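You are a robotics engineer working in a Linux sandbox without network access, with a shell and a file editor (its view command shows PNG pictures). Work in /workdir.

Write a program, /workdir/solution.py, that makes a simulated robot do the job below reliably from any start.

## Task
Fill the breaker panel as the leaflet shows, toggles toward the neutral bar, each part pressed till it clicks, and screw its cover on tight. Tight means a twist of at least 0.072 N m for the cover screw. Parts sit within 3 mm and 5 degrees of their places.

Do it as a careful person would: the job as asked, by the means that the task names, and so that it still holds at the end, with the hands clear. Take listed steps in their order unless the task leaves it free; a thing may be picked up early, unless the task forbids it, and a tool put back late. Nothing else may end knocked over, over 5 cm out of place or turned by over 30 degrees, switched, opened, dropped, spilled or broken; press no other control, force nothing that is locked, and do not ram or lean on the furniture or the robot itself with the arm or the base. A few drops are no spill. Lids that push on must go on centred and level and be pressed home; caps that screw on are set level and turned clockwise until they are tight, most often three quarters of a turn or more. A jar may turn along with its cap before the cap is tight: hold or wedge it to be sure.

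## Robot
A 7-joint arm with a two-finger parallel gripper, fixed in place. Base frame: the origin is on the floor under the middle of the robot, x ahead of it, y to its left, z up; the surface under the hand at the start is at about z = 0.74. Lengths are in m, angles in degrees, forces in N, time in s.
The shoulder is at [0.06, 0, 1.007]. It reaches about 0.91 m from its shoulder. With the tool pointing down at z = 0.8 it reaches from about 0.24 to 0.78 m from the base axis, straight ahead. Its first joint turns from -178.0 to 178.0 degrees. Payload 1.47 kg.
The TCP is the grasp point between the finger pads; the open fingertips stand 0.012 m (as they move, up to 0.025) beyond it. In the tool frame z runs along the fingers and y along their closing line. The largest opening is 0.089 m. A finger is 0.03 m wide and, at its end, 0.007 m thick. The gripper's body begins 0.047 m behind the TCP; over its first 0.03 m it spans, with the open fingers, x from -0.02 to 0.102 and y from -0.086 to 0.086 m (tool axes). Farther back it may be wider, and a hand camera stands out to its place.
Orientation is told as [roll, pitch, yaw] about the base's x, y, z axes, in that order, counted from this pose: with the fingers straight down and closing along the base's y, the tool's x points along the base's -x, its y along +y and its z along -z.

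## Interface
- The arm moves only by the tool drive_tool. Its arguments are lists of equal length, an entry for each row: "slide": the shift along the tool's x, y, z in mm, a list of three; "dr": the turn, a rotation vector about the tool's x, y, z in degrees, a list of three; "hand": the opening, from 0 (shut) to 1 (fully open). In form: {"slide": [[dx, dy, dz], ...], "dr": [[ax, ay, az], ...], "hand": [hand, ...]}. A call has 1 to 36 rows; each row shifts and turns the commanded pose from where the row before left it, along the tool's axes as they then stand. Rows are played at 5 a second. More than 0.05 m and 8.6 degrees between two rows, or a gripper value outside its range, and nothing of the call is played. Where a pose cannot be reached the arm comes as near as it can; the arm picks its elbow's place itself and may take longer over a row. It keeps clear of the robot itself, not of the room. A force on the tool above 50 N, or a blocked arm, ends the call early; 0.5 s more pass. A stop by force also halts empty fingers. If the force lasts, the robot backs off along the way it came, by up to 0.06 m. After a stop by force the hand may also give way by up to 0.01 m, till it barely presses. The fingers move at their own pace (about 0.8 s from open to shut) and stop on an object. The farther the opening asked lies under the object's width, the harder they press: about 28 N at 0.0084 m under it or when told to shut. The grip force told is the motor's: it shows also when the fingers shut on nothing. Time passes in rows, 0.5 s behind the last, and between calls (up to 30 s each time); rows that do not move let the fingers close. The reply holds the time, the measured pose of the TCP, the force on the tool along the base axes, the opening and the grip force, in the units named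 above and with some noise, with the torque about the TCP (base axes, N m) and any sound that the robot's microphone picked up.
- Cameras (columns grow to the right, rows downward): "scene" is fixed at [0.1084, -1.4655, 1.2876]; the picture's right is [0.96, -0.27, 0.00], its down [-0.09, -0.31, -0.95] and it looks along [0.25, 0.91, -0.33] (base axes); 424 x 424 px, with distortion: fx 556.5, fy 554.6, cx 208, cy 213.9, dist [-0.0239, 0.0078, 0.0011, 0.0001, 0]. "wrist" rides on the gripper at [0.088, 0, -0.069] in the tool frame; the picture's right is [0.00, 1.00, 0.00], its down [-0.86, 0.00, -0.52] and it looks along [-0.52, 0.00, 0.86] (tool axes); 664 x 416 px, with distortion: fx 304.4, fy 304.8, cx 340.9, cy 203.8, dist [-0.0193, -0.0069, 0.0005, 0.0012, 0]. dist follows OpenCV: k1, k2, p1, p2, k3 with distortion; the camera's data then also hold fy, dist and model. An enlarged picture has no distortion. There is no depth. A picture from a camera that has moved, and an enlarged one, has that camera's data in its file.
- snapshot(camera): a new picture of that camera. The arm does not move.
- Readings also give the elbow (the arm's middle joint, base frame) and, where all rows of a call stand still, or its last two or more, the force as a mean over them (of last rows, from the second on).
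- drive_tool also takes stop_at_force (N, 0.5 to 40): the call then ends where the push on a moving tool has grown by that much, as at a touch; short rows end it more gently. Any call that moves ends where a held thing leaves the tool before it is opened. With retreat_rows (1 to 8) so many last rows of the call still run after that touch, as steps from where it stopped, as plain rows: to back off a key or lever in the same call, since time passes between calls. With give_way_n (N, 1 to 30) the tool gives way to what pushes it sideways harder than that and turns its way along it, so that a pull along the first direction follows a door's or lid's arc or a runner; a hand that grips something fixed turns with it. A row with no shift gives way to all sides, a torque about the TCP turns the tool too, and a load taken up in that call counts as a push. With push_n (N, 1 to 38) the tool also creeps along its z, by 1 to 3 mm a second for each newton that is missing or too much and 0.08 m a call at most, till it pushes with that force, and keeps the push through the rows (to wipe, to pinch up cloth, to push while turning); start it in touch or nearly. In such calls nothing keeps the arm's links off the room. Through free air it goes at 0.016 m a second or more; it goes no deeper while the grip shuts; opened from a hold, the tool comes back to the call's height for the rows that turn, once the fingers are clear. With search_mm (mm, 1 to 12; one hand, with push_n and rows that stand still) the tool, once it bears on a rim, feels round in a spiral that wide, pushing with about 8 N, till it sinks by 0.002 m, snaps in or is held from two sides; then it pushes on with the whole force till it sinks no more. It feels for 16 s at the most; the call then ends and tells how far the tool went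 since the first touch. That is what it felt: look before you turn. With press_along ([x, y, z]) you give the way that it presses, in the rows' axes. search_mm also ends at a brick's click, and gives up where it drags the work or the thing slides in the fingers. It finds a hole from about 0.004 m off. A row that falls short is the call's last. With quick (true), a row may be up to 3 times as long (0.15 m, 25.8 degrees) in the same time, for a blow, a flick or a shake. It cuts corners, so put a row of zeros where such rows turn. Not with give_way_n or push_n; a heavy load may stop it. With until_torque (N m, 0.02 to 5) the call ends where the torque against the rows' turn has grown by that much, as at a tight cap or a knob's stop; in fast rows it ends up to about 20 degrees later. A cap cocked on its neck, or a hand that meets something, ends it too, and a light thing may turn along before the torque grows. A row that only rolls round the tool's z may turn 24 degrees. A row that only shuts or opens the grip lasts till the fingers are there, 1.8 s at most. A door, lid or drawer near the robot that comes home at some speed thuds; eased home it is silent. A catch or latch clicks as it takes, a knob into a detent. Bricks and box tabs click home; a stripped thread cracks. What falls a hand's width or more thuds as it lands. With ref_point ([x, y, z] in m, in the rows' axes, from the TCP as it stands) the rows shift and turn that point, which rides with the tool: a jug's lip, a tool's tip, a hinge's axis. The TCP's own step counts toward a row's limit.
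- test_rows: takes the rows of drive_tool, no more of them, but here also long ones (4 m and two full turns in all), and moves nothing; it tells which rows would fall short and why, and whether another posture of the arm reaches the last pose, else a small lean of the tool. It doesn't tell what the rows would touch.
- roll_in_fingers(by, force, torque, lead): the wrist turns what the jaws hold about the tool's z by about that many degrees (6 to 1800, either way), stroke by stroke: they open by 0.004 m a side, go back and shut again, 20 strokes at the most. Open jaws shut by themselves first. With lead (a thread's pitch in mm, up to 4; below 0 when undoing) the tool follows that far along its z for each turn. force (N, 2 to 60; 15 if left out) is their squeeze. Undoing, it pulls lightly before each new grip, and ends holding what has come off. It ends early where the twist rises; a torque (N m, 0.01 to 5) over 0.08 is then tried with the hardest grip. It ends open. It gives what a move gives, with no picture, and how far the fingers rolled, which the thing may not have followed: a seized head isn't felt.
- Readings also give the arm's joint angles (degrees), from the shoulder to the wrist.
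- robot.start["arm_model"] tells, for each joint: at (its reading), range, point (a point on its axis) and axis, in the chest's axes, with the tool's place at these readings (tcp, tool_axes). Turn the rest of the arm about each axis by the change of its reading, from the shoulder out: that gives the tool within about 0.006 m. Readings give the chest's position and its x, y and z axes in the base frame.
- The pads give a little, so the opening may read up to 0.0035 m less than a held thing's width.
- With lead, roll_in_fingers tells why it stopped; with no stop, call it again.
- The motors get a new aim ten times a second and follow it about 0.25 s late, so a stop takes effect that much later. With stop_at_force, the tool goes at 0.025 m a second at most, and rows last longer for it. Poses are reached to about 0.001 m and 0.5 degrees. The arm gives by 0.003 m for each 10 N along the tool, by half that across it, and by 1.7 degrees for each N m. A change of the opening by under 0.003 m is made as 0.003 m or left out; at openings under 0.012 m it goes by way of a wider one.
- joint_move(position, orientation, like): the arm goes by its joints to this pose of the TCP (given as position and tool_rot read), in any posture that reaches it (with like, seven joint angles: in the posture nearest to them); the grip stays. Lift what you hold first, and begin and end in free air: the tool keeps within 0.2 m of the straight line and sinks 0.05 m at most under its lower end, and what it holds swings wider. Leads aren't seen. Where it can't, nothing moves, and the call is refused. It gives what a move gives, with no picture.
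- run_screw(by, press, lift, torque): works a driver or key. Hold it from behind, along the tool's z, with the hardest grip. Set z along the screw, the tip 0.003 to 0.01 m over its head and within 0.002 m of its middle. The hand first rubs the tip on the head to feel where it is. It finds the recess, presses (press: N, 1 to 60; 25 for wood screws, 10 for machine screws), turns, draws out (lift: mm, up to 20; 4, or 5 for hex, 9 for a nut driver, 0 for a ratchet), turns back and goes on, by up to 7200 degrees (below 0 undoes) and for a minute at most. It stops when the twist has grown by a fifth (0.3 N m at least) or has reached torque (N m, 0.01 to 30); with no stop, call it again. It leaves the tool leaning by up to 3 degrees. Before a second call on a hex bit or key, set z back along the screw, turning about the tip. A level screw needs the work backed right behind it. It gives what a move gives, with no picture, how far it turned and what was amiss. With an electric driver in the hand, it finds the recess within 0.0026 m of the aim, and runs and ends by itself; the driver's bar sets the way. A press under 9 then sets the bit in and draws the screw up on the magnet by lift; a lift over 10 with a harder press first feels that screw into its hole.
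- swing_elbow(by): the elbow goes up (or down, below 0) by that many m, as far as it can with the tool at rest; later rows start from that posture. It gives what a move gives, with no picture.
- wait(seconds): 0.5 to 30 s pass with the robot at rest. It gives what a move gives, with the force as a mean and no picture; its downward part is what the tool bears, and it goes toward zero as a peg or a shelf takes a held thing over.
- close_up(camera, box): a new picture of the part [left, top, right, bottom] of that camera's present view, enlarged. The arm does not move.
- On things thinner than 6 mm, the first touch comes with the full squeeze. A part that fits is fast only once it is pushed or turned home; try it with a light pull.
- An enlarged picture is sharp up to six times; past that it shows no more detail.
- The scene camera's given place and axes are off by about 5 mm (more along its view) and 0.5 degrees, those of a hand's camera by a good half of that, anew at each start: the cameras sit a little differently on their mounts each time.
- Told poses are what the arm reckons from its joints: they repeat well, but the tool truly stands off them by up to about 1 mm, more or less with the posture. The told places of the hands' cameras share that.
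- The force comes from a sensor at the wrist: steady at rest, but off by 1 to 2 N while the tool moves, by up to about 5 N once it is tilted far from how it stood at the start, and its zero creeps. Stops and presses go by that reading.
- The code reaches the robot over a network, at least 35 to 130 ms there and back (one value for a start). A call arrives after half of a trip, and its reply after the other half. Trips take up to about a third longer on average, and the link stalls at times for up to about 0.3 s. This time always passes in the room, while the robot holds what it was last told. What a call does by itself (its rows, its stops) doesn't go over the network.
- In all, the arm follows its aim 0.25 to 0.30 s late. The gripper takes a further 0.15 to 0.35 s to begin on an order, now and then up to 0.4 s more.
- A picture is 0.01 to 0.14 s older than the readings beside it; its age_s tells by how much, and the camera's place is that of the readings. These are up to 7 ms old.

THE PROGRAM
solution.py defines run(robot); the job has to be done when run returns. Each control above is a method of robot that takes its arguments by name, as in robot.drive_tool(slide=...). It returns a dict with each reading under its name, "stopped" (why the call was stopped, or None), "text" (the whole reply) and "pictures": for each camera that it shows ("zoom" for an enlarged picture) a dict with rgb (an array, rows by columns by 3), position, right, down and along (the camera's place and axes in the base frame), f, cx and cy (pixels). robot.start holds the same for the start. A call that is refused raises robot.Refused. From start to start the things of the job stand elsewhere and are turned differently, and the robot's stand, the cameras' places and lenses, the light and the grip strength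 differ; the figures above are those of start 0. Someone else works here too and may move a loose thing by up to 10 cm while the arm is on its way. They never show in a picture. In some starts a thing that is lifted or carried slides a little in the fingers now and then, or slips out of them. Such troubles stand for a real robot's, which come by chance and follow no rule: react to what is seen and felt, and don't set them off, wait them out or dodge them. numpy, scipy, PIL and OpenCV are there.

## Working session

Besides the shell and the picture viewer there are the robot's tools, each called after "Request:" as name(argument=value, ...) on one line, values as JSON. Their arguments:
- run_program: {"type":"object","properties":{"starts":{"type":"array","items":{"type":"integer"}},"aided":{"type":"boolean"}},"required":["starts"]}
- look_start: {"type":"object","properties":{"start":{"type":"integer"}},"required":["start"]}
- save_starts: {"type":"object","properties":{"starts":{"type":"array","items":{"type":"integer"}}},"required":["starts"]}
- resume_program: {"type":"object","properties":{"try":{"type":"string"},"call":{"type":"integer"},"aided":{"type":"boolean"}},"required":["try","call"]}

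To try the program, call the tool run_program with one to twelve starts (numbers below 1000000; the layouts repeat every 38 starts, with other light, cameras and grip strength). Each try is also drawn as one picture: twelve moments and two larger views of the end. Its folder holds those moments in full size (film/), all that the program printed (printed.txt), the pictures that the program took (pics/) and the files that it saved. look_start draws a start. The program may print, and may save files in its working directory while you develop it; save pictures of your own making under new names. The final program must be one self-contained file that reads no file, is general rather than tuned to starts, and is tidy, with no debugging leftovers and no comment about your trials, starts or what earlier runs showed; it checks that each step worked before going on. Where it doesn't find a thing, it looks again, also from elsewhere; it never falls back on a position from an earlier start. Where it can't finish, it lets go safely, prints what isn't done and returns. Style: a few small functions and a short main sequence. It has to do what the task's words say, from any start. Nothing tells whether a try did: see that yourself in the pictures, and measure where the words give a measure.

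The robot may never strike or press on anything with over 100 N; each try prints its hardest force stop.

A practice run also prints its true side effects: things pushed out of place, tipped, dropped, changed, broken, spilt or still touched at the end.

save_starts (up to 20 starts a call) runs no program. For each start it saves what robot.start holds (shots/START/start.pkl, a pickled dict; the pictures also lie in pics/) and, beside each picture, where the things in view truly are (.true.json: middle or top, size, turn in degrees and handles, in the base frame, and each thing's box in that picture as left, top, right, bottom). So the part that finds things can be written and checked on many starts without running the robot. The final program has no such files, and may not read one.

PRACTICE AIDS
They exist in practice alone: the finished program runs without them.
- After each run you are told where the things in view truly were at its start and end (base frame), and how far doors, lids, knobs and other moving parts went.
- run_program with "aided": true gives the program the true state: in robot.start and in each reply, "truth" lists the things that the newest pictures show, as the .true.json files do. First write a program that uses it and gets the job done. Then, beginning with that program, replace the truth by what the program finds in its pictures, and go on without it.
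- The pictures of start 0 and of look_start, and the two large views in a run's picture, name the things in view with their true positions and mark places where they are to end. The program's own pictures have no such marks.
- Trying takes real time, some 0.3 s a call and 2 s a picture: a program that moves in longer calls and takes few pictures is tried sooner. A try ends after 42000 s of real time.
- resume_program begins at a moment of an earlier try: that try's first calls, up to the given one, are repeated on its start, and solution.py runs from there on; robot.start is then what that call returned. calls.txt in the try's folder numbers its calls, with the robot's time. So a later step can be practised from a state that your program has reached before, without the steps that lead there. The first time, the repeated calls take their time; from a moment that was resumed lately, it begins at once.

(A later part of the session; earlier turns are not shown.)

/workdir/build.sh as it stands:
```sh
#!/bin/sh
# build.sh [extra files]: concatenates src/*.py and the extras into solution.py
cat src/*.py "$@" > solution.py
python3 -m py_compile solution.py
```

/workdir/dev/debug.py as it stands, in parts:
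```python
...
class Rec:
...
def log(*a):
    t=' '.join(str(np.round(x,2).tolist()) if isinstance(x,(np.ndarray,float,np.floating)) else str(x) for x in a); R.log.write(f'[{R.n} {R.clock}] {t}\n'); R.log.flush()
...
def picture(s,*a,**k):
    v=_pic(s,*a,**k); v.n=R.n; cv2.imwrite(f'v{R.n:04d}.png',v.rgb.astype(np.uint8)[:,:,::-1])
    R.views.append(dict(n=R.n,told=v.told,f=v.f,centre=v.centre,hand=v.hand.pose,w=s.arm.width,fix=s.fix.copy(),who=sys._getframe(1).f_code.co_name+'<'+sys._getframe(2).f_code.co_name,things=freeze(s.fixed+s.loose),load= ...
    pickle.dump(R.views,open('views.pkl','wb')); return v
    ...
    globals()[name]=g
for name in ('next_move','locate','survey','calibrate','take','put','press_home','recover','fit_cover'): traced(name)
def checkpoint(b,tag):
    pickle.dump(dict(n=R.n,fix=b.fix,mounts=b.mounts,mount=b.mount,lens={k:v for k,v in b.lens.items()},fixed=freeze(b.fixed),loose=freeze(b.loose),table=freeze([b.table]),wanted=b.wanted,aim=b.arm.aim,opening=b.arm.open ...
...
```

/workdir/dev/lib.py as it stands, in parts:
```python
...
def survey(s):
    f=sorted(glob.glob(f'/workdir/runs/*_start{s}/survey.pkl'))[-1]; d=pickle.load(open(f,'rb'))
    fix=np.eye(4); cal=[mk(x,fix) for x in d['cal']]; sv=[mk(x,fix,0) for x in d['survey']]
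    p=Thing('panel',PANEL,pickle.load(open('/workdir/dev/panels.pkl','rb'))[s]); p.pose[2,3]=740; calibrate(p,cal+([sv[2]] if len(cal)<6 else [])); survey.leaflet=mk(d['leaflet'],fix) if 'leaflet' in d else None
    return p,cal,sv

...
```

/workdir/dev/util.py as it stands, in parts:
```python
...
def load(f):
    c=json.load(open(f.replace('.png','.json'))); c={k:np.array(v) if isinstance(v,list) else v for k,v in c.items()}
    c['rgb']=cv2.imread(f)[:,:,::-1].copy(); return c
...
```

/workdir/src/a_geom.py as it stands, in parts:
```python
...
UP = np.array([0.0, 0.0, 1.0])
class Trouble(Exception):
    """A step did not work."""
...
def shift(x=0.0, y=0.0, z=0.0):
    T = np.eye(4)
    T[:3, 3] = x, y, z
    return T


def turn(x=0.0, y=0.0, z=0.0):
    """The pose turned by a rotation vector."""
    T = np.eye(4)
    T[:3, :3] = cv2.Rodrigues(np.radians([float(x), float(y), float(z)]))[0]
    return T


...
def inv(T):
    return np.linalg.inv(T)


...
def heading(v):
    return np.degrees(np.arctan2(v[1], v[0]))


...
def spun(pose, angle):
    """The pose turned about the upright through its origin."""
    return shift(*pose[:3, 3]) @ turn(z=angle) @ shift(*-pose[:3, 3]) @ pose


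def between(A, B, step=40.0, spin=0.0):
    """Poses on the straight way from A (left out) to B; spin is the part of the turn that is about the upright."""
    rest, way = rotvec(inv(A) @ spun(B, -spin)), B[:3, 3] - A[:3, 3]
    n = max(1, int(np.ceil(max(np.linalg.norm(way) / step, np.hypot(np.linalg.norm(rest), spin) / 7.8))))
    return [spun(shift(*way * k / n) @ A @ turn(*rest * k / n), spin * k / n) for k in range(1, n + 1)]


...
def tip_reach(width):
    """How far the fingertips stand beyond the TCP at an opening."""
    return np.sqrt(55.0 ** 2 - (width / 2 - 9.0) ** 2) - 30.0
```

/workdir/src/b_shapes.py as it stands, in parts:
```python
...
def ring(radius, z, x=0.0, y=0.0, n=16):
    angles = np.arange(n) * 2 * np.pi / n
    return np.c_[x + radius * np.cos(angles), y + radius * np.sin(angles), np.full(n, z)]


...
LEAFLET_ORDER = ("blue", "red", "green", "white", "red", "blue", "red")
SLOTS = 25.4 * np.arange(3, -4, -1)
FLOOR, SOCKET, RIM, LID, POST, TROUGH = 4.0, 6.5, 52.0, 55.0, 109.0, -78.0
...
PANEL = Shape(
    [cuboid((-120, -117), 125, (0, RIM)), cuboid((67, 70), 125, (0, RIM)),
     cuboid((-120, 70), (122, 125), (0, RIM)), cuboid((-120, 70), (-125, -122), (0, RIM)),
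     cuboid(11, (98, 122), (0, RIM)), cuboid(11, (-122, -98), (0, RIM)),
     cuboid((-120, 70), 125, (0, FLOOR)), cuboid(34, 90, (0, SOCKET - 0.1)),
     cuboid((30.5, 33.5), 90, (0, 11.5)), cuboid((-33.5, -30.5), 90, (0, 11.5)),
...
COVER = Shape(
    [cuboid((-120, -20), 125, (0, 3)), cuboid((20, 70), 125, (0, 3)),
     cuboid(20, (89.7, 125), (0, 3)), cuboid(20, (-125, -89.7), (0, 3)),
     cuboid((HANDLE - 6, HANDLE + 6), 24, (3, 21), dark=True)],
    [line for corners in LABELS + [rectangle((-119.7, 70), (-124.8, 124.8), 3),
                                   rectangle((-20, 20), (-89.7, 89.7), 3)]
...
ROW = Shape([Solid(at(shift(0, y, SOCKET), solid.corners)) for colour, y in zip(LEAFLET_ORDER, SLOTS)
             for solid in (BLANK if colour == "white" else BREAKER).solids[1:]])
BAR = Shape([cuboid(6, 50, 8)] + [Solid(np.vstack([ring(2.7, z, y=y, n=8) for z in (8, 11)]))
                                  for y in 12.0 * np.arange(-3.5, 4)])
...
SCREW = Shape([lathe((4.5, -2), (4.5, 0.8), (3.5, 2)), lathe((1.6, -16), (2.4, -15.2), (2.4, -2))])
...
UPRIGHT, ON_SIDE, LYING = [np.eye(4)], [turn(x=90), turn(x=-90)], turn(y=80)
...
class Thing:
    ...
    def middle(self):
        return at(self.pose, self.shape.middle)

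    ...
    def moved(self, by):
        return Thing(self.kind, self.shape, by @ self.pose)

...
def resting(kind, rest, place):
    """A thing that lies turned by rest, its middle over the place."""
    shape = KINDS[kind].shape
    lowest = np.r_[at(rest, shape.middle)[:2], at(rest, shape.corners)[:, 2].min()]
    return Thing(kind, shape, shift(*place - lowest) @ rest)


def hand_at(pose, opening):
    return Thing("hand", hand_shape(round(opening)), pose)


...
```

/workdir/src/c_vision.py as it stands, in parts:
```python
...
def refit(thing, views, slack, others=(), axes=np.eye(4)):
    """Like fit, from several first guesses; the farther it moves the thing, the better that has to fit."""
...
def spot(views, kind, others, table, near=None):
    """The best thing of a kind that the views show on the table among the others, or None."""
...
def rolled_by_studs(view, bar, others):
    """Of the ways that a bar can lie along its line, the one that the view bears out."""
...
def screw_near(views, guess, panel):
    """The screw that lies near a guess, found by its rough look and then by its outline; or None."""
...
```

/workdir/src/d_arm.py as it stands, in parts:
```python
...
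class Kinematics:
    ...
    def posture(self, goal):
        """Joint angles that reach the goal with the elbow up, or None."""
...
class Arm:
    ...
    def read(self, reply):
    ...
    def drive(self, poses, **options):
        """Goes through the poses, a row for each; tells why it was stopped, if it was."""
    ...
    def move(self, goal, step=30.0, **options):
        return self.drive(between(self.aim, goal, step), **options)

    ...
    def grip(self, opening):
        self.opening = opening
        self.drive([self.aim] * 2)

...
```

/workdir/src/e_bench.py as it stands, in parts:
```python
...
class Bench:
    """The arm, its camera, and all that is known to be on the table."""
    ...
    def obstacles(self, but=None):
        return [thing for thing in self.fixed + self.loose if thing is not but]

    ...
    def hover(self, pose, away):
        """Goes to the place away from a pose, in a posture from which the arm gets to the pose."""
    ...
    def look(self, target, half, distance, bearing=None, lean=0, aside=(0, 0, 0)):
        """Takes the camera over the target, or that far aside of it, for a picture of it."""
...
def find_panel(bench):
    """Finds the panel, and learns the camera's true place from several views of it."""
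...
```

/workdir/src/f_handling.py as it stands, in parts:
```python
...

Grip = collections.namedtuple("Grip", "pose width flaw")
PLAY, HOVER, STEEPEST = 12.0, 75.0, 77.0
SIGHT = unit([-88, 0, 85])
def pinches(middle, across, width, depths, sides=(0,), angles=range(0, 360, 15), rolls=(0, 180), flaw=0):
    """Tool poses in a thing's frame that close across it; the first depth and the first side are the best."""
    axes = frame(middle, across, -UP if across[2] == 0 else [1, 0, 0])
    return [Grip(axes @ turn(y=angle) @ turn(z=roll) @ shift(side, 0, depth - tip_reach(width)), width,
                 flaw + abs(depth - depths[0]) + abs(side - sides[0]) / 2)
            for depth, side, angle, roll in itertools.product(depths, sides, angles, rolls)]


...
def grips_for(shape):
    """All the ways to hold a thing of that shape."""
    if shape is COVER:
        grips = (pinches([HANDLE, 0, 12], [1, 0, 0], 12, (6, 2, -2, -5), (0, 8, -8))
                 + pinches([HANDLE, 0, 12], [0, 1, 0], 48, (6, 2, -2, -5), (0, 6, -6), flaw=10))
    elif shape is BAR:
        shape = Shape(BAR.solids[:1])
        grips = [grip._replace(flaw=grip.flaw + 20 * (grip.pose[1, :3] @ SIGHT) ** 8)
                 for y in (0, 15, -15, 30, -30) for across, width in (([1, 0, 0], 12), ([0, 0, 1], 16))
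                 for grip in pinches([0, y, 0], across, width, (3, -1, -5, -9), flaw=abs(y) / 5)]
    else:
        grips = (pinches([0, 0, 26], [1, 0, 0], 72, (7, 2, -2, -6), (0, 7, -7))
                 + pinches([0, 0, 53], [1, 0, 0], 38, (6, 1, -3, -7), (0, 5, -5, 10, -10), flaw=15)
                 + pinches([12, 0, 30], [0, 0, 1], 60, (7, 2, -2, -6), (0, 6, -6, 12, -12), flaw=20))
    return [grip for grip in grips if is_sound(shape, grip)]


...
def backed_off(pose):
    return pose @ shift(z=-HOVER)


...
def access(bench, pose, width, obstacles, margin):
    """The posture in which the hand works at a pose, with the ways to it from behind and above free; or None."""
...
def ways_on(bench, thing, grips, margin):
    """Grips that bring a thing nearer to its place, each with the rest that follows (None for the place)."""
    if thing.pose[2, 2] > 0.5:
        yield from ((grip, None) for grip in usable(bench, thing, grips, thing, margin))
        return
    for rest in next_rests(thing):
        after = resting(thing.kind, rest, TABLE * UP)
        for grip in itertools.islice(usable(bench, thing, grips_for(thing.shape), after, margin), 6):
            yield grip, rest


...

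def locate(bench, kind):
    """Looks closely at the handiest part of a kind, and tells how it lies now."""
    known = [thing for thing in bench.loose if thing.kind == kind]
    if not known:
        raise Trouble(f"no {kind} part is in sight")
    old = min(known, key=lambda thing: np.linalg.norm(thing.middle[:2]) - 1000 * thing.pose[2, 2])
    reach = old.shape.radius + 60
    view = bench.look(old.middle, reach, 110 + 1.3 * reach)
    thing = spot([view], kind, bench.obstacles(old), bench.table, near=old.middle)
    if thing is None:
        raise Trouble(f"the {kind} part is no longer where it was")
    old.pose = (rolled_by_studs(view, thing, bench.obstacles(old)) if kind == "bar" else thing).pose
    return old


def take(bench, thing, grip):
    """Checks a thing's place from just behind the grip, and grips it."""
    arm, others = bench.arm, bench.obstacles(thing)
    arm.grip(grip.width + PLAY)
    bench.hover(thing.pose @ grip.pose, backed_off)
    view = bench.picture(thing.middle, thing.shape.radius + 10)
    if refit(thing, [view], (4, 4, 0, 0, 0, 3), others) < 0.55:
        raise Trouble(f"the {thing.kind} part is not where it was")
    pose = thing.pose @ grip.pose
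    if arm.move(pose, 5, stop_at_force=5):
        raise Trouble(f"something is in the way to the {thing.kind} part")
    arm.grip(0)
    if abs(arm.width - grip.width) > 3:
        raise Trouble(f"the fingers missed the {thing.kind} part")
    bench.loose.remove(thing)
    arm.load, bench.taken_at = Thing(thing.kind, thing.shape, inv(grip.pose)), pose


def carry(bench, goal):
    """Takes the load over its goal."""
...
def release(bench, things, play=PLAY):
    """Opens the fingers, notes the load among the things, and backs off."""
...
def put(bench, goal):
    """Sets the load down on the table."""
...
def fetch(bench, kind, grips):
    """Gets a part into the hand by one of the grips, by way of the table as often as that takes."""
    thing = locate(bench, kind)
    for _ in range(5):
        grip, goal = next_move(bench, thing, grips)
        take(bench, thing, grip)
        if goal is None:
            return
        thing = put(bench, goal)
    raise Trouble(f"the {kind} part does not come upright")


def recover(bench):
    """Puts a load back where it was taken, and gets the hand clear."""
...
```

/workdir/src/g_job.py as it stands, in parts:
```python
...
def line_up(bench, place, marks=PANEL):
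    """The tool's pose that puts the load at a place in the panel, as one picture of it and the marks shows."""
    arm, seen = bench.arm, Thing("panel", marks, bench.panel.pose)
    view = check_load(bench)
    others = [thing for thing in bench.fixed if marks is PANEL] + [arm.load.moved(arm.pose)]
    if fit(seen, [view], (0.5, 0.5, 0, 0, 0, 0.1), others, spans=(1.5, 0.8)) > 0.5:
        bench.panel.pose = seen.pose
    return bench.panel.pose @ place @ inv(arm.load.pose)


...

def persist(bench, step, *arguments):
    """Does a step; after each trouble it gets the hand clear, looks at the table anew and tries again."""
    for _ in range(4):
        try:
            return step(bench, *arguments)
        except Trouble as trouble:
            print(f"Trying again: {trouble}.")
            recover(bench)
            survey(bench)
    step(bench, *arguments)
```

```bash
cd /workdir && cp -r src /tmp/src_bak_029 && python3 - <<'E'
import re
p='src/f_handling.py'; s=open(p).read()
s=s.replace('''Grip = collections.namedtuple("Grip", "pose width flaw")
PLAY, HOVER, STEEPEST = 12.0, 75.0, 77.0''','''Grip = collections.namedtuple("Grip", "pose width flaw")
PLAY, HOVER, STEEPEST = 12.0, 75.0, 77.0''')
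s=s.replace('''    elif shape is BAR:
        shape = Shape''','''    elif shape is SCREW:
        return pinches([0, 0, 0], [0, 1, 0], 9, (3, 1, -1, -3), (0, 6, -6, 11, -11), range(-200, 40, 15))
    elif shape is BAR:
        shape = Shape''')
s=s.replace('''    if thing.pose[2, 2] > 0.5:
        yield from''','''    if thing.pose[2, 2] > 0.5 or thing.shape is SCREW:
        yield from''')
s=s.replace('''def locate(bench, kind):
    """Looks closely at the handiest part of a kind, and tells how it lies now."""
    known = [thing for thing in bench.loose if thing.kind == kind]
    if not known:
        raise Trouble(f"no {kind} part is in sight")
    old = min(known, key=lambda thing: np.linalg.norm(thing.middle[:2]) - 1000 * thing.pose[2, 2])
    reach = old.shape.radius + 60
    view = bench.look(old.middle, reach, 110 + 1.3 * reach)
    thing = spot([view], kind, bench.obstacles(old), bench.table, near=old.middle)
    if thing is None:
        raise Trouble(f"the {kind} part is no longer where it was")
    old.pose = (rolled_by_studs(view, thing, bench.obstacles(old)) if kind == "bar" else thing).pose
    return old
''','''def inspect(bench, old):
    """Looks closely at a loose thing; gives it as it lies now, or None."""
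    others = bench.obstacles(old)
    if old.shape is SCREW:
        views = [bench.look(old.middle, 45, 170)]
        views.append(bench.look(old.middle, 45, 170, heading(bench.arm.pose[:3, 0]) + 90, 20))
        return screw_near(views, old, bench.panel)
    reach = old.shape.radius + 60
    view = bench.look(old.middle, reach, 110 + 1.3 * reach)
    thing = spot([view], old.kind, others, bench.table, near=old.middle)
    return rolled_by_studs(view, thing, others) if thing and old.shape is BAR else thing


def locate(bench, kind):
    """The handiest part of a kind, as it lies now."""
    known = [thing for thing in bench.loose if thing.kind == kind]
    if kind != "screw":
        known = sorted(known, key=lambda thing: np.linalg.norm(thing.middle[:2]) - 1000 * thing.pose[2, 2])[:1]
    for old in known:
        thing = inspect(bench, old)
        if thing:
            old.pose = thing.pose
            return old
        bench.loose.remove(old)
    raise Trouble(f"no {kind} part is in sight")
''')
s=s.replace('''    if refit(thing, [view], (4, 4, 0, 0, 0, 3), others) < 0.55:
        raise Trouble(f"the {thing.kind} part is not where it was")
    pose = thing.pose @ grip.pose
    if arm.move(pose, 5, stop_at_force=5):
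        raise Trouble(f"something is in the way to the {thing.kind} part")
    arm.grip(0)
''','''    slack = 1.5 if thing.shape is SCREW else 4
    if refit(thing, [view], (slack, slack, 0, 0, 0, 3), others) < 0.45:
        raise Trouble(f"the {thing.kind} part is not where it was")
    pose = thing.pose @ grip.pose
    if arm.move(shift(z=2 * (thing.shape is SCREW)) @ pose, 5, stop_at_force=5):
        raise Trouble(f"something is in the way to the {thing.kind} part")
    if thing.shape is SCREW:
        arm.move(shift(z=-5) @ pose, 1, stop_at_force=2)
    arm.grip(0)
''')
s=s.replace('''        thing = put(bench, goal)
    raise''','''        thing = put(bench, goal)
        if thing.shape is SCREW:
            bench.loose.insert(0, bench.loose.pop())
            thing = locate(bench, kind)
    raise''')
open(p,'w').write(s)

p='src/g_job.py'; s=open(p).read()
s=s.replace('''    others = [thing for thing in bench.fixed if marks is PANEL] + [arm.load.moved(arm.pose)]
''','''    others = [thing for thing in bench.fixed if marks is PANEL or thing.shape is COVER] + [arm.load.moved(arm.pose)]
''')
s=s.replace('''def persist(''','''def sink(arm, seat):
    """Feels round for a hole with the load's tip; tells whether it went in."""
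    rings = [ring(radius, 0, n=n) for radius, n in ((0, 1), (0.9, 6), (1.7, 12))]
    for offset in np.vstack(rings):
        arm.drive([shift(*offset + 11 * UP) @ seat] * 2)
        arm.move(shift(*offset - 2 * UP) @ seat, 1, stop_at_force=2.5)
        if arm.pose[2, 3] < seat[2, 3] + 2.5:
            return True
        arm.move(shift(*offset + 11 * UP) @ seat)
    return False


def over_hole(bench, y):
    """Takes the fingers over the cover's hole at y; gives the tool's pose that centres them on it, and a view."""
    arm, hole = bench.arm, bench.panel.pose @ shift(0, y, LID)
    outward = shift(z=tip_reach(9)) @ hole @ turn(z=np.sign(y) * 90) @ turn(x=180)
    for centre in sorted((outward, spun(outward, 180)), key=lambda pose: pose[:3, 0] @ pose[:3, 3]):
        if all(arm.kinematics.posture(spun(centre, angle)) is not None for angle in (-50, 0, 50)):
            arm.grip(15)
            bench.hover(shift(*11 * outward[:3, 0]) @ centre, backed_off)
            return centre, bench.picture(hole[:3, 3], 30)
    raise Trouble("the screw is out of reach")


def set_screw(bench, y):
    """Stands a screw in the hole at y."""
    arm = bench.arm
    fetch(bench, "screw", pinches([0, 0, 0], [0, 1, 0], 9, [3], [12.5], angles=[-80], rolls=[180]))
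    places = [shift(0, y, LID + 7) @ turn(z=angle - np.sign(y) * 90) for angle in (0, 20, -20, 40, -40)]
    place = next((place for place in places if access(
        bench, bench.panel.pose @ place @ inv(arm.load.pose), 9, bench.obstacles(), 1) is not None), places[0])
    carry(bench, bench.panel.pose @ place)
    arm.move(shift(z=15) @ line_up(bench, place, ROW), 5, stop_at_force=4)
    if not sink(arm, line_up(bench, place, ROW)):
        raise Trouble("the screw does not go into its hole")
    release(bench, [], play=6)
    screw = Thing("screw", SCREW, bench.panel.pose @ place)
    if refit(screw, [over_hole(bench, y)[1]], (1, 1, 1, 0, 0, 0), bench.fixed) < 0.7:
        raise Trouble("the screw does not stand in its hole")
    bench.fixed.append(screw)


def stroke(arm, centre, aside, swing, torque):
    """Turns a head clockwise, held that far aside of the pads' middle; tells whether it stood the torque."""
    def arc(angle):
        return [pose @ shift(aside) for pose in between(arm.aim @ shift(-aside), spun(centre, angle))]

    arm.drive(arc(swing))
    arm.grip(0)
    if abs(arm.width - 9) > 2:
        raise Trouble("the fingers missed the screw's head")
    stopped = arm.drive(arc(-swing), until_torque=torque)
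    held = stopped and abs(arm.width - 9) < 2
    arm.grip(15)
    if not stopped:
        arm.drive(arc(0))
    return held


def tighten(bench, y):
    """Runs the screw at y down in long strokes that pass beside the breakers, and tightens it in short ones."""
    arm, seen = bench.arm, Thing("screw", SCREW, bench.panel.pose @ shift(0, y, LID + 5))
    centre, view = over_hole(bench, y)
    outward = np.sign(y * centre[:3, 0] @ bench.panel.pose[:3, 1])
    arm.move(shift(z=4) @ centre @ shift(11 * outward), 4, stop_at_force=4)
    arm.move(shift(z=-4) @ centre @ shift(11 * outward), 1, stop_at_force=2)
    centre[2, 3] = arm.pose[2, 3]
    for _ in range(40):
        if stroke(arm, centre, 11 * outward, 49, 0.07):
            arm.move(centre @ shift(11 * outward))
            if any(stroke(arm, centre, 3 * outward, 15, 0.1) for _ in range(3)):
                arm.move(backed_off(arm.aim), 10)
                return
    raise Trouble("the screw does not get tight")


def persist(''')
open(p,'w').write(s)
E
cat > dev/m4.py <<'E'
_stroke=stroke
def stroke(arm,centre,aside,swing,torque):
    r=_stroke(arm,centre,aside,swing,torque); log('stroke',aside,torque,bool(r)); return r
_tighten=tighten
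def tighten(b,y):
    _tighten(b,y); arm=b.arm
    centre,v=over_hole(b,y); s=Thing('screw',SCREW,b.panel.pose@shift(0,y,LID+2)); refit(s,[v],(1,1,3,0,0,0),[t for t in b.fixed if t.kind!='screw'])
    outward=np.sign(y*centre[:3,0]@b.panel.pose[:3,1])
    arm.move(shift(z=4)@centre@shift(3*outward),4,stop_at_force=4); arm.move(shift(z=-4)@centre@shift(3*outward),1,stop_at_force=2); centre[2,3]=arm.pose[2,3]
    try:
        for t in (.09,.1,.11,.12,.13,.14): stroke(arm,centre,3*outward,15,t)
    except Trouble as e: log('cap',e); arm.grip(15)
    arm.move(backed_off(arm.aim),10)
def run(robot):
    global R; R=robot=Rec(robot)
    b=Bench(robot); find_panel(b); survey(b); checkpoint(b,'survey')
    try:
        for k,y in list(zip(LEAFLET_ORDER,SLOTS))[::6]: persist(b,fit_breaker,k,y)
        persist(b,fit_cover); checkpoint(b,'cover')
        for y in (POST,-POST): persist(b,set_screw,y)
        checkpoint(b,'set')
        for y in (POST,-POST): persist(b,tighten,y)
    except Trouble as e: print(e); log('END',e)
E
sed -i "s/for name in ('next_move','locate','survey','calibrate','take','put','press_home','recover','fit_cover')/for name in ('next_move','locate','survey','calibrate','take','put','press_home','recover','fit_cover','set_screw','tighten')/" dev/debug.py
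./build.sh dev/debug.py dev/m4.py
python3 - <<'E'
exec(open('/workdir/dev/lib.py').read())
g=pinches([0, 0, 0], [0, 1, 0], 9, [3], [12.5], angles=[-80], rolls=[180])[0]
s=resting('screw',LYING,np.array([400,0,740.])); print((s.pose@g.pose).round(2), s.pose[:3,3], hand_at(s.pose@g.pose,9).lowest)
E
```

```text
[[  1.     0.    -0.   419.39]
 [  0.    -1.     0.     0.  ]
 [  0.    -0.    -1.   766.82]
 [  0.     0.     0.     1.  ]] [406.89365427   0.         745.00299091] 742.0029909077666
```

```bash
cd /workdir && sed -i 's/key=lambda pose: pose\[:3, 0\] @ pose\[:3, 3\]/key=lambda pose: -pose[:2, 0] @ pose[:2, 3]/' src/g_job.py && ./build.sh dev/debug.py dev/m4.py
```

```text
(no output)
```

Request:
run_program(starts=[9,18,17,13,1,2])

```text
start 9: the program ran to its end; ended at 1092 s after 665 calls; force stops 0; side effects: none; picture: runs/030_start9/film.png
truly, at the start (base frame, m): panel cover middle [0.453, 0.23, 0.75], turned -179.0 degrees; fifteen amp breaker middle [0.624, -0.488, 0.752], turned 89.0 degrees; twenty amp breaker middle [0.347, 0.041, 0.752], turned 47.0 degrees; thirty amp breaker middle [0.401, -0.44, 0.752], turned 23.0 degrees; blank filler middle [0.493, -0.224, 0.77], turned -93.0 degrees; twenty amp breaker middle [0.334, -0.432, 0.752], turned 103.0 degrees; fifteen amp breaker middle [0.33, -0.081, 0.752], turned 108.0 degrees; twenty amp breaker middle [0.671, -0.021, 0.752], turned -144.0 degrees; neutral bar middle [0.656, 0.196, 0.746], turned -163.0 degrees; cover screw middle [0.659, -0.231, 0.744], turned -164.0 degrees; cover screw middle [0.352, -0.196, 0.743], turned -169.0 degrees
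truly, at the end (base frame, m): panel cover middle [0.511, -0.029, 0.802], turned -90.0 degrees; fifteen amp breaker middle [0.624, -0.488, 0.752], turned 89.0 degrees; twenty amp breaker middle [0.541, -0.043, 0.765], turned 171.0 degrees; thirty amp breaker middle [0.401, -0.44, 0.752], turned 23.0 degrees; blank filler middle [0.493, -0.224, 0.77], turned -93.0 degrees; twenty amp breaker middle [0.535, -0.106, 0.782], turned -90.0 degrees; fifteen amp breaker middle [0.535, 0.046, 0.782], turned -90.0 degrees; twenty amp breaker middle [0.671, -0.021, 0.752], turned -144.0 degrees; neutral bar middle [0.656, 0.196, 0.746], turned -163.0 degrees; cover screw middle [0.623, -0.192, 0.743], turned -117.0 degrees; cross screwdriver middle [0.596, -0.289, 0.755], turned -86.0 degrees; breaker panel leaflet middle [0.843, -0.093, 0.873], turned -94.0 degrees
Trying again: the blue part did not click.
Trying again: the blue part did not click.
Trying again: the red part has slipped out.
Trying again: the screw does not go into its hole.
Trying again: the screw does not go into its hole.
Trying again: the screw does not go into its hole.
Trying again: the screw does not go into its hole.
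the fingers missed the screw part

start 18: the program ran to its end; ended at 663 s after 388 calls; force stops 1, the hardest at 50 N; side effects: none; picture: runs/030_start18/film.png
truly, at the start (base frame, m): panel cover middle [0.392, 0.247, 0.75], turned -101.0 degrees; fifteen amp breaker middle [0.607, -0.169, 0.752], turned -50.0 degrees; twenty amp breaker middle [0.294, -0.029, 0.752], turned 86.0 degrees; thirty amp breaker middle [0.298, -0.168, 0.752], turned 61.0 degrees; blank filler middle [0.288, -0.562, 0.752], turned 28.0 degrees; twenty amp breaker middle [0.611, -0.551, 0.752], turned -25.0 degrees; fifteen amp breaker middle [0.296, -0.439, 0.752], turned -5.0 degrees; twenty amp breaker middle [0.333, -0.299, 0.752], turned 101.0 degrees; neutral bar middle [0.594, 0.1, 0.746], turned 36.0 degrees; cover screw middle [0.339, -0.372, 0.743], turned -176.0 degrees; cover screw middle [0.395, -0.245, 0.743], turned 157.0 degrees; cross screwdriver middle [0.539, -0.351, 0.755], turned -67.0 degrees; breaker panel leaflet middle [0.781, -0.09, 0.873], turned -91.0 degrees
truly, at the end (base frame, m): panel cover middle [0.46, -0.08, 0.802], turned -90.0 degrees; fifteen amp breaker middle [0.607, -0.169, 0.752], turned -50.0 degrees; twenty amp breaker middle [0.485, -0.156, 0.782], turned -90.0 degrees; thirty amp breaker middle [0.298, -0.168, 0.752], turned 61.0 degrees; blank filler middle [0.288, -0.562, 0.752], turned 28.0 degrees; twenty amp breaker middle [0.611, -0.551, 0.752], turned -25.0 degrees; fifteen amp breaker middle [0.485, -0.004, 0.782], turned -90.0 degrees; twenty amp breaker middle [0.333, -0.299, 0.752], turned 101.0 degrees; neutral bar middle [0.594, 0.1, 0.746], turned 36.0 degrees; cover screw middle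 [0.484, -0.183, 0.798], turned -162.0 degrees; cover screw middle [0.485, 0.029, 0.795], turned 91.0 degrees; cross screwdriver middle [0.539, -0.351, 0.755], turned -67.0 degrees
Trying again: the screw does not go into its hole.
Trying again: the screw does not go into its hole.
Trying again: the screw does not stand in its hole.
Trying again: no screw part is in sight.
no screw part is in sight

start 17: the program ran to its end; ended at 705 s after 356 calls; force stops 0; side effects: panel screw1 is still touched; picture: runs/030_start17/film.png
truly, at the start (base frame, m): panel cover middle [0.533, 0.283, 0.75], turned -4.0 degrees; fifteen amp breaker middle [0.349, -0.321, 0.752], turned -91.0 degrees; twenty amp breaker middle [0.341, -0.11, 0.752], turned -64.0 degrees; thirty amp breaker middle [0.481, -0.547, 0.752], turned 99.0 degrees; blank filler middle [0.352, -0.556, 0.752], turned 159.0 degrees; twenty amp breaker middle [0.695, -0.434, 0.752], turned 102.0 degrees; fifteen amp breaker middle [0.335, -0.218, 0.752], turned -162.0 degrees; twenty amp breaker middle [0.487, -0.303, 0.752], turned 2.0 degrees; neutral bar middle [0.672, -0.059, 0.746], turned 133.0 degrees; cover screw middle [0.484, -0.4, 0.743], turned -108.0 degrees; cover screw middle [0.327, -0.399, 0.744], turned -157.0 degrees
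truly, at the end (base frame, m): panel cover middle [0.51, -0.08, 0.802], turned -90.0 degrees; fifteen amp breaker middle [0.349, -0.321, 0.752], turned -91.0 degrees; twenty amp breaker middle [0.535, -0.156, 0.782], turned -90.0 degrees; thirty amp breaker middle [0.481, -0.547, 0.752], turned 99.0 degrees; blank filler middle [0.352, -0.556, 0.752], turned 159.0 degrees; twenty amp breaker middle [0.695, -0.434, 0.752], turned 102.0 degrees; fifteen amp breaker middle [0.535, -0.004, 0.782], turned -90.0 degrees; twenty amp breaker middle [0.487, -0.303, 0.752], turned 2.0 degrees; neutral bar middle [0.672, -0.059, 0.746], turned 133.0 degrees; cover screw middle [0.539, 0.025, 0.798], turned 51.0 degrees; breaker panel leaflet middle [0.84, -0.012, 0.873], turned -87.0 degrees; cross screwdriver middle [0.588, -0.331, 0.755], turned -73.0 degrees
Trying again: the fingers missed the screw's head.
Trying again: the fingers missed the screw's head.
Trying again: the fingers missed the screw's head.
Trying again: the fingers missed the screw's head.
the fingers missed the screw's head

start 13: the program ran to its end; ended at 825 s after 509 calls; force stops 0; side effects: none; picture: runs/030_start13/film.png
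truly, at the start (base frame, m): panel cover middle [0.11, 0.619, 0.75], turned 117.0 degrees; fifteen amp breaker middle [0.517, 0.081, 0.752], turned -32.0 degrees; twenty amp breaker middle [0.279, 0.324, 0.752], turned 45.0 degrees; thirty amp breaker middle [0.588, -0.028, 0.752], turned 59.0 degrees; blank filler middle [0.38, 0.209, 0.752], turned -172.0 degrees; twenty amp breaker middle [0.619, 0.191, 0.752], turned -171.0 degrees; fifteen amp breaker middle [0.808, 0.06, 0.752], turned 82.0 degrees; twenty amp breaker middle [0.48, 0.192, 0.752], turned -45.0 degrees; neutral bar middle [0.399, 0.722, 0.746], turned 88.0 degrees; cover screw middle [0.628, 0.03, 0.743], turned -172.0 degrees; cover screw middle [0.601, 0.05, 0.743], turned -121.0 degrees
truly, at the end (base frame, m): panel cover middle [0.418, 0.374, 0.802], turned -45.0 degrees; fifteen amp breaker middle [0.381, 0.446, 0.782], turned -45.0 degrees; twenty amp breaker middle [0.489, 0.338, 0.782], turned -45.0 degrees; thirty amp breaker middle [0.588, -0.028, 0.752], turned 59.0 degrees; blank filler middle [0.38, 0.209, 0.752], turned -172.0 degrees; twenty amp breaker middle [0.619, 0.191, 0.752], turned -171.0 degrees; fifteen amp breaker middle [0.808, 0.06, 0.752], turned 82.0 degrees; twenty amp breaker middle [0.48, 0.192, 0.752], turned -45.0 degrees; cover screw middle [0.717, 0.048, 0.743], turned 100.0 degrees; cross screwdriver middle [0.678, 0.277, 0.755], turned -56.0 degrees
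Trying again: the blue part did not click.
Trying again: the screw part has slipped out.
Trying again: the screw does not go into its hole.
Trying again: the screw does not go into its hole.
Trying again: the screw does not go into its hole.
the fingers missed the screw part

start 1: the program ran to its end; ended at 430 s after 237 calls; force stops 0; side effects: none; picture: runs/030_start1/film.png
truly, at the start (base frame, m): panel cover middle [0.2, 0.489, 0.75], turned -12.0 degrees; fifteen amp breaker middle [0.86, 0.024, 0.752], turned -24.0 degrees; twenty amp breaker middle [0.673, 0.122, 0.752], turned 129.0 degrees; thirty amp breaker middle [0.554, 0.055, 0.752], turned 17.0 degrees; blank filler middle [0.759, -0.076, 0.752], turned 90.0 degrees; twenty amp breaker middle [0.732, -0.13, 0.752], turned -110.0 degrees; fifteen amp breaker middle [0.422, 0.141, 0.752], turned 152.0 degrees; twenty amp breaker middle [0.742, 0.303, 0.752], turned 89.0 degrees; neutral bar middle [0.4, 0.666, 0.746], turned -92.0 degrees; cover screw middle [0.571, 0.145, 0.744], turned -149.0 degrees; cover screw middle [0.677, 0.087, 0.744], turned 24.0 degrees; cross screwdriver middle [0.756, 0.166, 0.755], turned -44.0 degrees
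truly, at the end (base frame, m): panel cover middle [0.488, 0.304, 0.802], turned -45.0 degrees; fifteen amp breaker middle [0.86, 0.024, 0.752], turned -24.0 degrees; twenty amp breaker middle [0.56, 0.268, 0.782], turned -45.0 degrees; thirty amp breaker middle [0.554, 0.055, 0.752], turned 17.0 degrees; blank filler middle [0.759, -0.076, 0.752], turned 90.0 degrees; twenty amp breaker middle [0.732, -0.13, 0.752], turned -110.0 degrees; fifteen amp breaker middle [0.452, 0.376, 0.782], turned -45.0 degrees; twenty amp breaker middle [0.742, 0.303, 0.752], turned 89.0 degrees; neutral bar middle [0.4, 0.666, 0.746], turned -92.0 degrees; cross screwdriver middle [0.756, 0.166, 0.755], turned -44.0 degrees
Trying again: the screw does not stand in its hole.
Trying again: the screw does not stand in its hole.
Trying again: no screw part is in sight.
Trying again: no screw part is in sight.
no screw part is in sight

start 2: the program ran to its end; ended at 817 s after 489 calls; force stops 0; side effects: none; picture: runs/030_start2/film.png
truly, at the start (base frame, m): panel cover middle [0.745, 0.141, 0.75], turned -50.0 degrees; fifteen amp breaker middle [0.365, -0.279, 0.752], turned 67.0 degrees; twenty amp breaker middle [0.666, -0.282, 0.752], turned 42.0 degrees; thirty amp breaker middle [0.241, -0.302, 0.752], turned -50.0 degrees; blank filler middle [0.458, -0.201, 0.77], turned 46.0 degrees; twenty amp breaker middle [0.169, -0.393, 0.752], turned -6.0 degrees; fifteen amp breaker middle [0.287, -0.185, 0.752], turned 10.0 degrees; twenty amp breaker middle [0.386, -0.098, 0.752], turned 84.0 degrees; neutral bar middle [0.825, -0.078, 0.746], turned -63.0 degrees; cover screw middle [0.333, -0.362, 0.743], turned -30.0 degrees; cover screw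 middle [0.461, -0.372, 0.744], turned -117.0 degrees
truly, at the end (base frame, m): panel cover middle [0.587, -0.135, 0.802], turned -135.0 degrees; fifteen amp breaker middle [0.365, -0.279, 0.752], turned 67.0 degrees; twenty amp breaker middle [0.666, -0.282, 0.752], turned 42.0 degrees; thirty amp breaker middle [0.241, -0.302, 0.752], turned -50.0 degrees; blank filler middle [0.458, -0.201, 0.771], turned 46.0 degrees; twenty amp breaker middle [0.169, -0.393, 0.752], turned -6.0 degrees; fifteen amp breaker middle [0.658, -0.098, 0.782], turned -135.0 degrees; twenty amp breaker middle [0.551, -0.206, 0.782], turned -135.0 degrees; neutral bar middle [0.825, -0.078, 0.746], turned -63.0 degrees; cover screw middle [0.745, -0.057, 0.743], turned -66.0 degrees; breaker panel leaflet middle [0.86, -0.326, 0.873], turned -136.0 degrees; cross screwdriver middle [0.49, -0.441, 0.755], turned -120.0 degrees
Trying again: the screw does not go into its hole.
Trying again: the screw does not go into its hole.
Trying again: the fingers missed the screw's head.
Trying again: the fingers missed the screw's head.
Trying again: the fingers missed the screw's head.
Trying again: the fingers missed the screw's head.
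the fingers missed the screw's head
```

```bash
cd /workdir && for s in 18 1; do echo == $s; grep -A75 "CHECKPOINT cover" runs/030_start$s/log.txt | sed -E 's/stop_at_force/saf/; s/ M\[[^]]*\]//; s/: the force on the tool.*//' | cut -c1-150 | head -42; done
```

```text
== 18
[119 228.4] CHECKPOINT cover
  120 230.5 joint0  [416.5, -303.9, 820.2] [0.2, 18.2, -70.2] F[0.0, 0.2, -0.1] w17.5 
  122 237.3 joint0  [426.3, -247.7, 836.1] [0.1, -1.9, -0.3] F[-0.2, -0.2, 0.1] w17.5 
[123 237.3] locate screw [395.8, -244.1, 743.4] up [-1.0, 0.0, 0.2]
[123 237.3] next_move screw [396.0, -244.0, 743.0] w 9 flaw 0.0 slant 0.0 cpu 0.02
  124 238.8 drive2  [426.2, -247.5, 835.9] [0.2, -1.8, -0.2] F[-0.15, -0.14, -0.05] w20.8 
  125 241.7 joint0  [401.3, -262.2, 841.2] [0.0, 0.0, 106.9] F[0.0, -0.1, 0.0] w20.8 
[126 241.7] fit take screw q 0.94 [-0.3, -1.0, 0.0, 0.0, -0.0, -1.7]
  127 245.5 drive15 {'saf': 5} [400.9, -263.7, 768.4] [0.0, 0.0, 105.3] F[-0.1, -0.2, 0.4] w20.8 
  128 247.3 drive8 {'saf': 2} [400.5, -263.8, 764.9] [0.0, 0.0, 105.3] F[-0.2, -0.2, 0.7] w20.8 ['stopped in row 6
  129 248.7 drive2  [400.5, -263.8, 764.9] [0.0, 0.0, 105.3] F[-0.19, -0.15, 0.37] w8.9 
  131 255.8 drive31  [485.9, 47.7, 883.2] [0.3, 80.2, 89.8] F[0.4, -0.5, -0.4] w8.9 
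[131 255.8] glide True cpu 0.24
[132 255.8] fit check_load screw q 1.0 [2.4, 0.1, -3.7, 0.0, 1.9, -0.0]
[132 255.8] fit line_up panel q 0.61 [-0.0, 0.9, 0.0, 0.0, 0.0, -0.0]
  133 259.5 drive11 {'saf': 4} [486.3, 44.8, 830.3] [-1.0, 78.2, 88.5] F[0.1, 0.3, -0.3] w8.9 
[134 259.5] fit check_load screw q 1.0 [-0.4, 0.2, 0.4, 0.0, 0.6, 0.0]
[134 259.5] fit line_up panel q 0.73 [0.0, -0.3, 0.0, 0.0, 0.0, 0.0]
  135 261.5 drive2  [486.3, 45.2, 826.9] [-0.3, 77.5, 89.2] F[-0.4, 0.1, 0.1] w8.9 
  136 263.1 drive13 {'saf': 2.5} [486.3, 45.1, 824.3] [-0.5, 77.5, 89.0] F[-0.1, -0.3, 0.4] w8.9 ['stopped in row 5
  137 263.9 drive1  [484.8, 45.1, 826.2] [-0.5, 77.5, 89.6] F[0.3, -0.1, -0.4] w8.9 
  138 264.9 drive2  [486.4, 45.2, 826.4] [-0.5, 77.5, 89.6] F[0.2, -0.1, -0.3] w8.9 
  139 266.6 drive13 {'saf': 2.5} [486.2, 45.2, 824.3] [-0.5, 77.5, 89.6] F[0.0, -0.1, 0.0] w8.9 ['stopped in row 6
  140 267.4 drive1  [486.1, 45.2, 826.7] [1.5, 77.2, 91.5] F[0.1, 0.1, -0.1] w8.9 
  141 268.4 drive2  [485.3, 45.9, 826.7] [1.3, 77.2, 91.3] F[0.1, -0.1, -0.4] w8.9 
  142 270.1 drive14 {'saf': 2.5} [486.0, 46.5, 824.3] [1.3, 77.2, 91.3] F[0.2, -0.1, 0.0] w8.9 ['stopped in row 6
  143 270.9 drive1  [485.4, 45.5, 826.4] [0.0, 77.4, 89.6] F[0.2, -0.3, -0.4] w8.9 
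  144 271.9 drive2  [484.7, 45.3, 826.9] [0.0, 77.3, 89.8] F[0.0, 0.0, -0.2] w8.9 
  145 274.9 drive14 {'saf': 2.5} [485.0, 45.9, 818.1] [0.0, 77.4, 89.8] F[0.7, 0.2, 0.4] w8.9 ['stopped in row 12
  146 276.3 drive2  [485.0, 45.9, 818.1] [0.1, 77.3, 89.8] F[0.34, 0.04, -0.07] w14.9 
  147 277.9 drive5  [484.6, 119.0, 834.5] [0.0, 77.3, 89.8] F[0.2, -0.3, -0.6] w14.9 
  148 278.8 drive2  [484.6, 119.0, 834.4] [0.0, 77.3, 89.8] F[0.15, -0.21, -0.44] w14.9 
  149 284.6 joint0  [489.3, 41.7, 936.8] [0.1, 0.0, -90.2] F[-0.2, -0.1, -0.4] w14.9 
  150 285.5 joint0  [484.5, 40.7, 894.4] [0.1, -0.1, -90.2] F[-0.4, 0.2, 0.1] w14.9 
[151 285.5] fit set_screw screw q 1.0 [-0.2, -0.3, 0.0, 0.0, 0.0, 0.0]
  152 288.1 joint0  [341.3, -429.4, 819.8] [0.1, 18.3, -90.1] F[0.0, 0.0, 0.0] w14.9 
  154 294.5 joint0  [372.3, -369.0, 835.9] [0.1, -1.9, 0.0] F[-0.2, 0.1, 0.0] w14.9 
[155 294.5] locate screw [338.7, -371.7, 743.4] up [-1.0, 0.0, 0.2]
[155 294.5] next_move screw [339.0, -372.0, 743.0] w 9 flaw 0.0 slant 0.0 cpu 0.01
  156 296.3 drive2  [372.2, -369.1, 835.9] [0.1, -1.9, 0.0] F[-0.25, 0.07, 0.02] w20.8 
  157 301.8 joint0  [348.4, -354.8, 841.5] [0.2, 0.1, -120.1] F[-0.4, -0.3, 0.2] w20.8 
[158 301.8] fit take screw q 0.96 [0.1, -0.3, 0.0, 0.0, 0.0, 0.5]
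== 1
[115 216.8] CHECKPOINT cover
  116 218.7 joint0  [615.0, 105.9, 820.2] [-0.1, 18.0, -45.1] F[0.2, -0.1, -0.3] w17.8 
  118 225.4 joint0  [594.2, 169.7, 836.4] [0.1, -2.0, 44.8] F[0.4, -0.6, -0.2] w17.8 
[119 225.4] locate screw [570.7, 146.3, 743.7] up [-1.0, 0.0, 0.2]
[119 225.4] next_move screw [571.0, 146.0, 744.0] w 9 flaw 0.0 slant 0.0 cpu 0.02
  120 227.5 drive2  [594.4, 169.7, 836.5] [0.1, -2.0, 44.9] F[0.41, -0.49, -0.33] w20.7 
  121 231.6 joint0  [587.8, 155.3, 841.7] [-0.2, -0.1, -150.6] F[0.5, -0.5, -0.1] w20.7 
[122 231.6] fit take screw q 0.98 [-0.0, -0.6, 0.0, -0.0, -0.0, 1.7]
  123 235.4 drive15 {'saf': 5} [587.1, 155.5, 768.7] [-0.2, -0.2, -149.2] F[0.5, -0.5, -0.1] w20.7 
  124 237.1 drive7 {'saf': 2} [587.4, 155.4, 765.5] [-0.2, -0.1, -149.2] F[0.5, -0.4, 0.2] w20.7 ['stopped in row 5
  125 238.7 drive2  [587.4, 155.4, 765.5] [-0.2, -0.1, -149.2] F[0.49, -0.47, 0.03] w8.9 
  127 246.8 drive35  [413.4, 412.3, 882.6] [-0.8, 80.1, 134.3] F[0.9, -1.1, 0.3] w8.9 
[127 246.8] glide True cpu 0.28
[128 246.8] fit check_load screw q 1.0 [-5.6, 0.0, 3.5, -0.0, 0.0, 0.0]
[128 246.8] fit line_up panel q 0.49 [0.2, 0.2, 0.0, 0.0, 0.0, 0.0]
  129 250.1 drive9 {'saf': 4} [411.6, 415.0, 837.6] [-0.7, 80.1, 134.4] F[1.1, -0.9, 0.5] w8.9 
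[130 250.1] fit check_load screw q 1.0 [-0.3, -0.0, 0.3, -0.0, -0.1, -0.0]
[130 250.1] fit line_up panel q 1.0 [-0.5, 0.1, 0.0, 0.0, 0.0, -0.0]
  131 252.1 drive2  [411.5, 414.9, 834.5] [-0.8, 80.1, 134.3] F[1.1, -1.0, 0.4] w8.9 
  132 255.0 drive14 {'saf': 2.5} [411.8, 414.8, 826.3] [-0.8, 80.1, 134.3] F[1.1, -1.0, 0.8] w8.9 ['stopped in row 11
  133 256.5 drive2  [411.8, 414.8, 826.3] [-0.8, 80.1, 134.3] F[0.99, -1.03, 0.5] w14.8 
  134 258.1 drive5  [359.2, 466.2, 838.5] [-0.5, 80.1, 134.6] F[1.1, -1.2, 0.4] w14.8 
  135 259.2 drive2  [359.0, 466.5, 838.8] [-0.7, 80.1, 134.3] F[1.04, -1.16, 0.36] w14.8 
  136 262.1 joint0  [301.2, 273.2, 1265.3] [-8.1, -0.5, 134.7] F[0.6, -0.6, -0.3] w14.8 
  137 263.8 joint0  [388.5, 372.3, 1000.2] [0.0, 0.2, 135.1] F[0.4, -0.6, 0.1] w14.8 
  138 264.9 joint0  [420.4, 406.3, 894.0] [0.2, -0.1, 135.1] F[0.4, -0.5, -0.7] w14.8 
[139 264.9] fit set_screw screw q 0.6 [-0.3, 0.9, -0.1, 0.0, 0.0, -0.0]
[139 264.9] set_screw TROUBLE the screw does not stand in its hole
  140 266.5 drive2  [420.4, 406.4, 894.2] [0.0, -0.1, 135.1] F[0.3, -0.61, -0.17] w0.0 
  141 268.4 joint0  [94.4, 477.7, 1076.7] [0.1, 18.1, -135.1] F[0.8, -0.9, -0.5] w0.0 
  143 271.5 joint0  [317.1, 670.5, 1077.4] [0.0, 18.3, -115.2] F[0.7, -0.5, -0.2] w0.0 
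  145 274.0 joint0  [567.8, 414.5, 1076.6] [-0.1, 18.3, -135.0] F[0.5, -0.9, -0.3] w0.0 
  147 277.0 joint0  [364.3, 209.3, 1076.3] [0.2, 18.1, -134.9] F[0.7, -1.0, -0.5] w0.0 
  149 279.8 joint0  [631.8, -58.8, 1077.5] [0.0, 18.3, -135.2] F[0.5, -0.6, -0.4] w0.0 
  151 281.2 joint0  [771.3, 131.2, 1059.6] [7.2, 27.7, -132.1] F[0.9, -0.6, -0.3] w0.0 
[152 281.2] survey [('green', 554, 55), ('white', 759, -76), ('red', 741, 304), ('blue', 860, 24), ('red', 731, -130), ('bar', 398, 667), ('clutter', 
  153 288.8 joint0  [633.2, 40.2, 821.1] [0.1, 18.2, -132.2] F[0.9, -0.7, -0.5] w0.0 
  155 291.9 joint0  [695.7, 63.1, 836.6] [0.2, -1.9, -42.4] F[0.4, -0.6, -0.3] w0.0 
[156 291.9] locate screw [676.2, 83.3, 743.7] up [-1.0, 0.0, 0.2]
[156 291.9] next_move screw [676.0, 83.0, 744.0] w 9 flaw 0.0 slant 0.0 -> 0.0 [670.0, 100.0, 744.0] cpu 0.12
  157 294.1 drive2  [695.8, 62.3, 836.4] [0.2, -1.9, -42.4] F[0.29, -0.63, -0.29] w20.7 
  158 297.5 joint0  [669.3, 81.9, 842.1] [0.0, 0.2, -169.1] F[0.5, -0.8, -0.3] w20.7 
```

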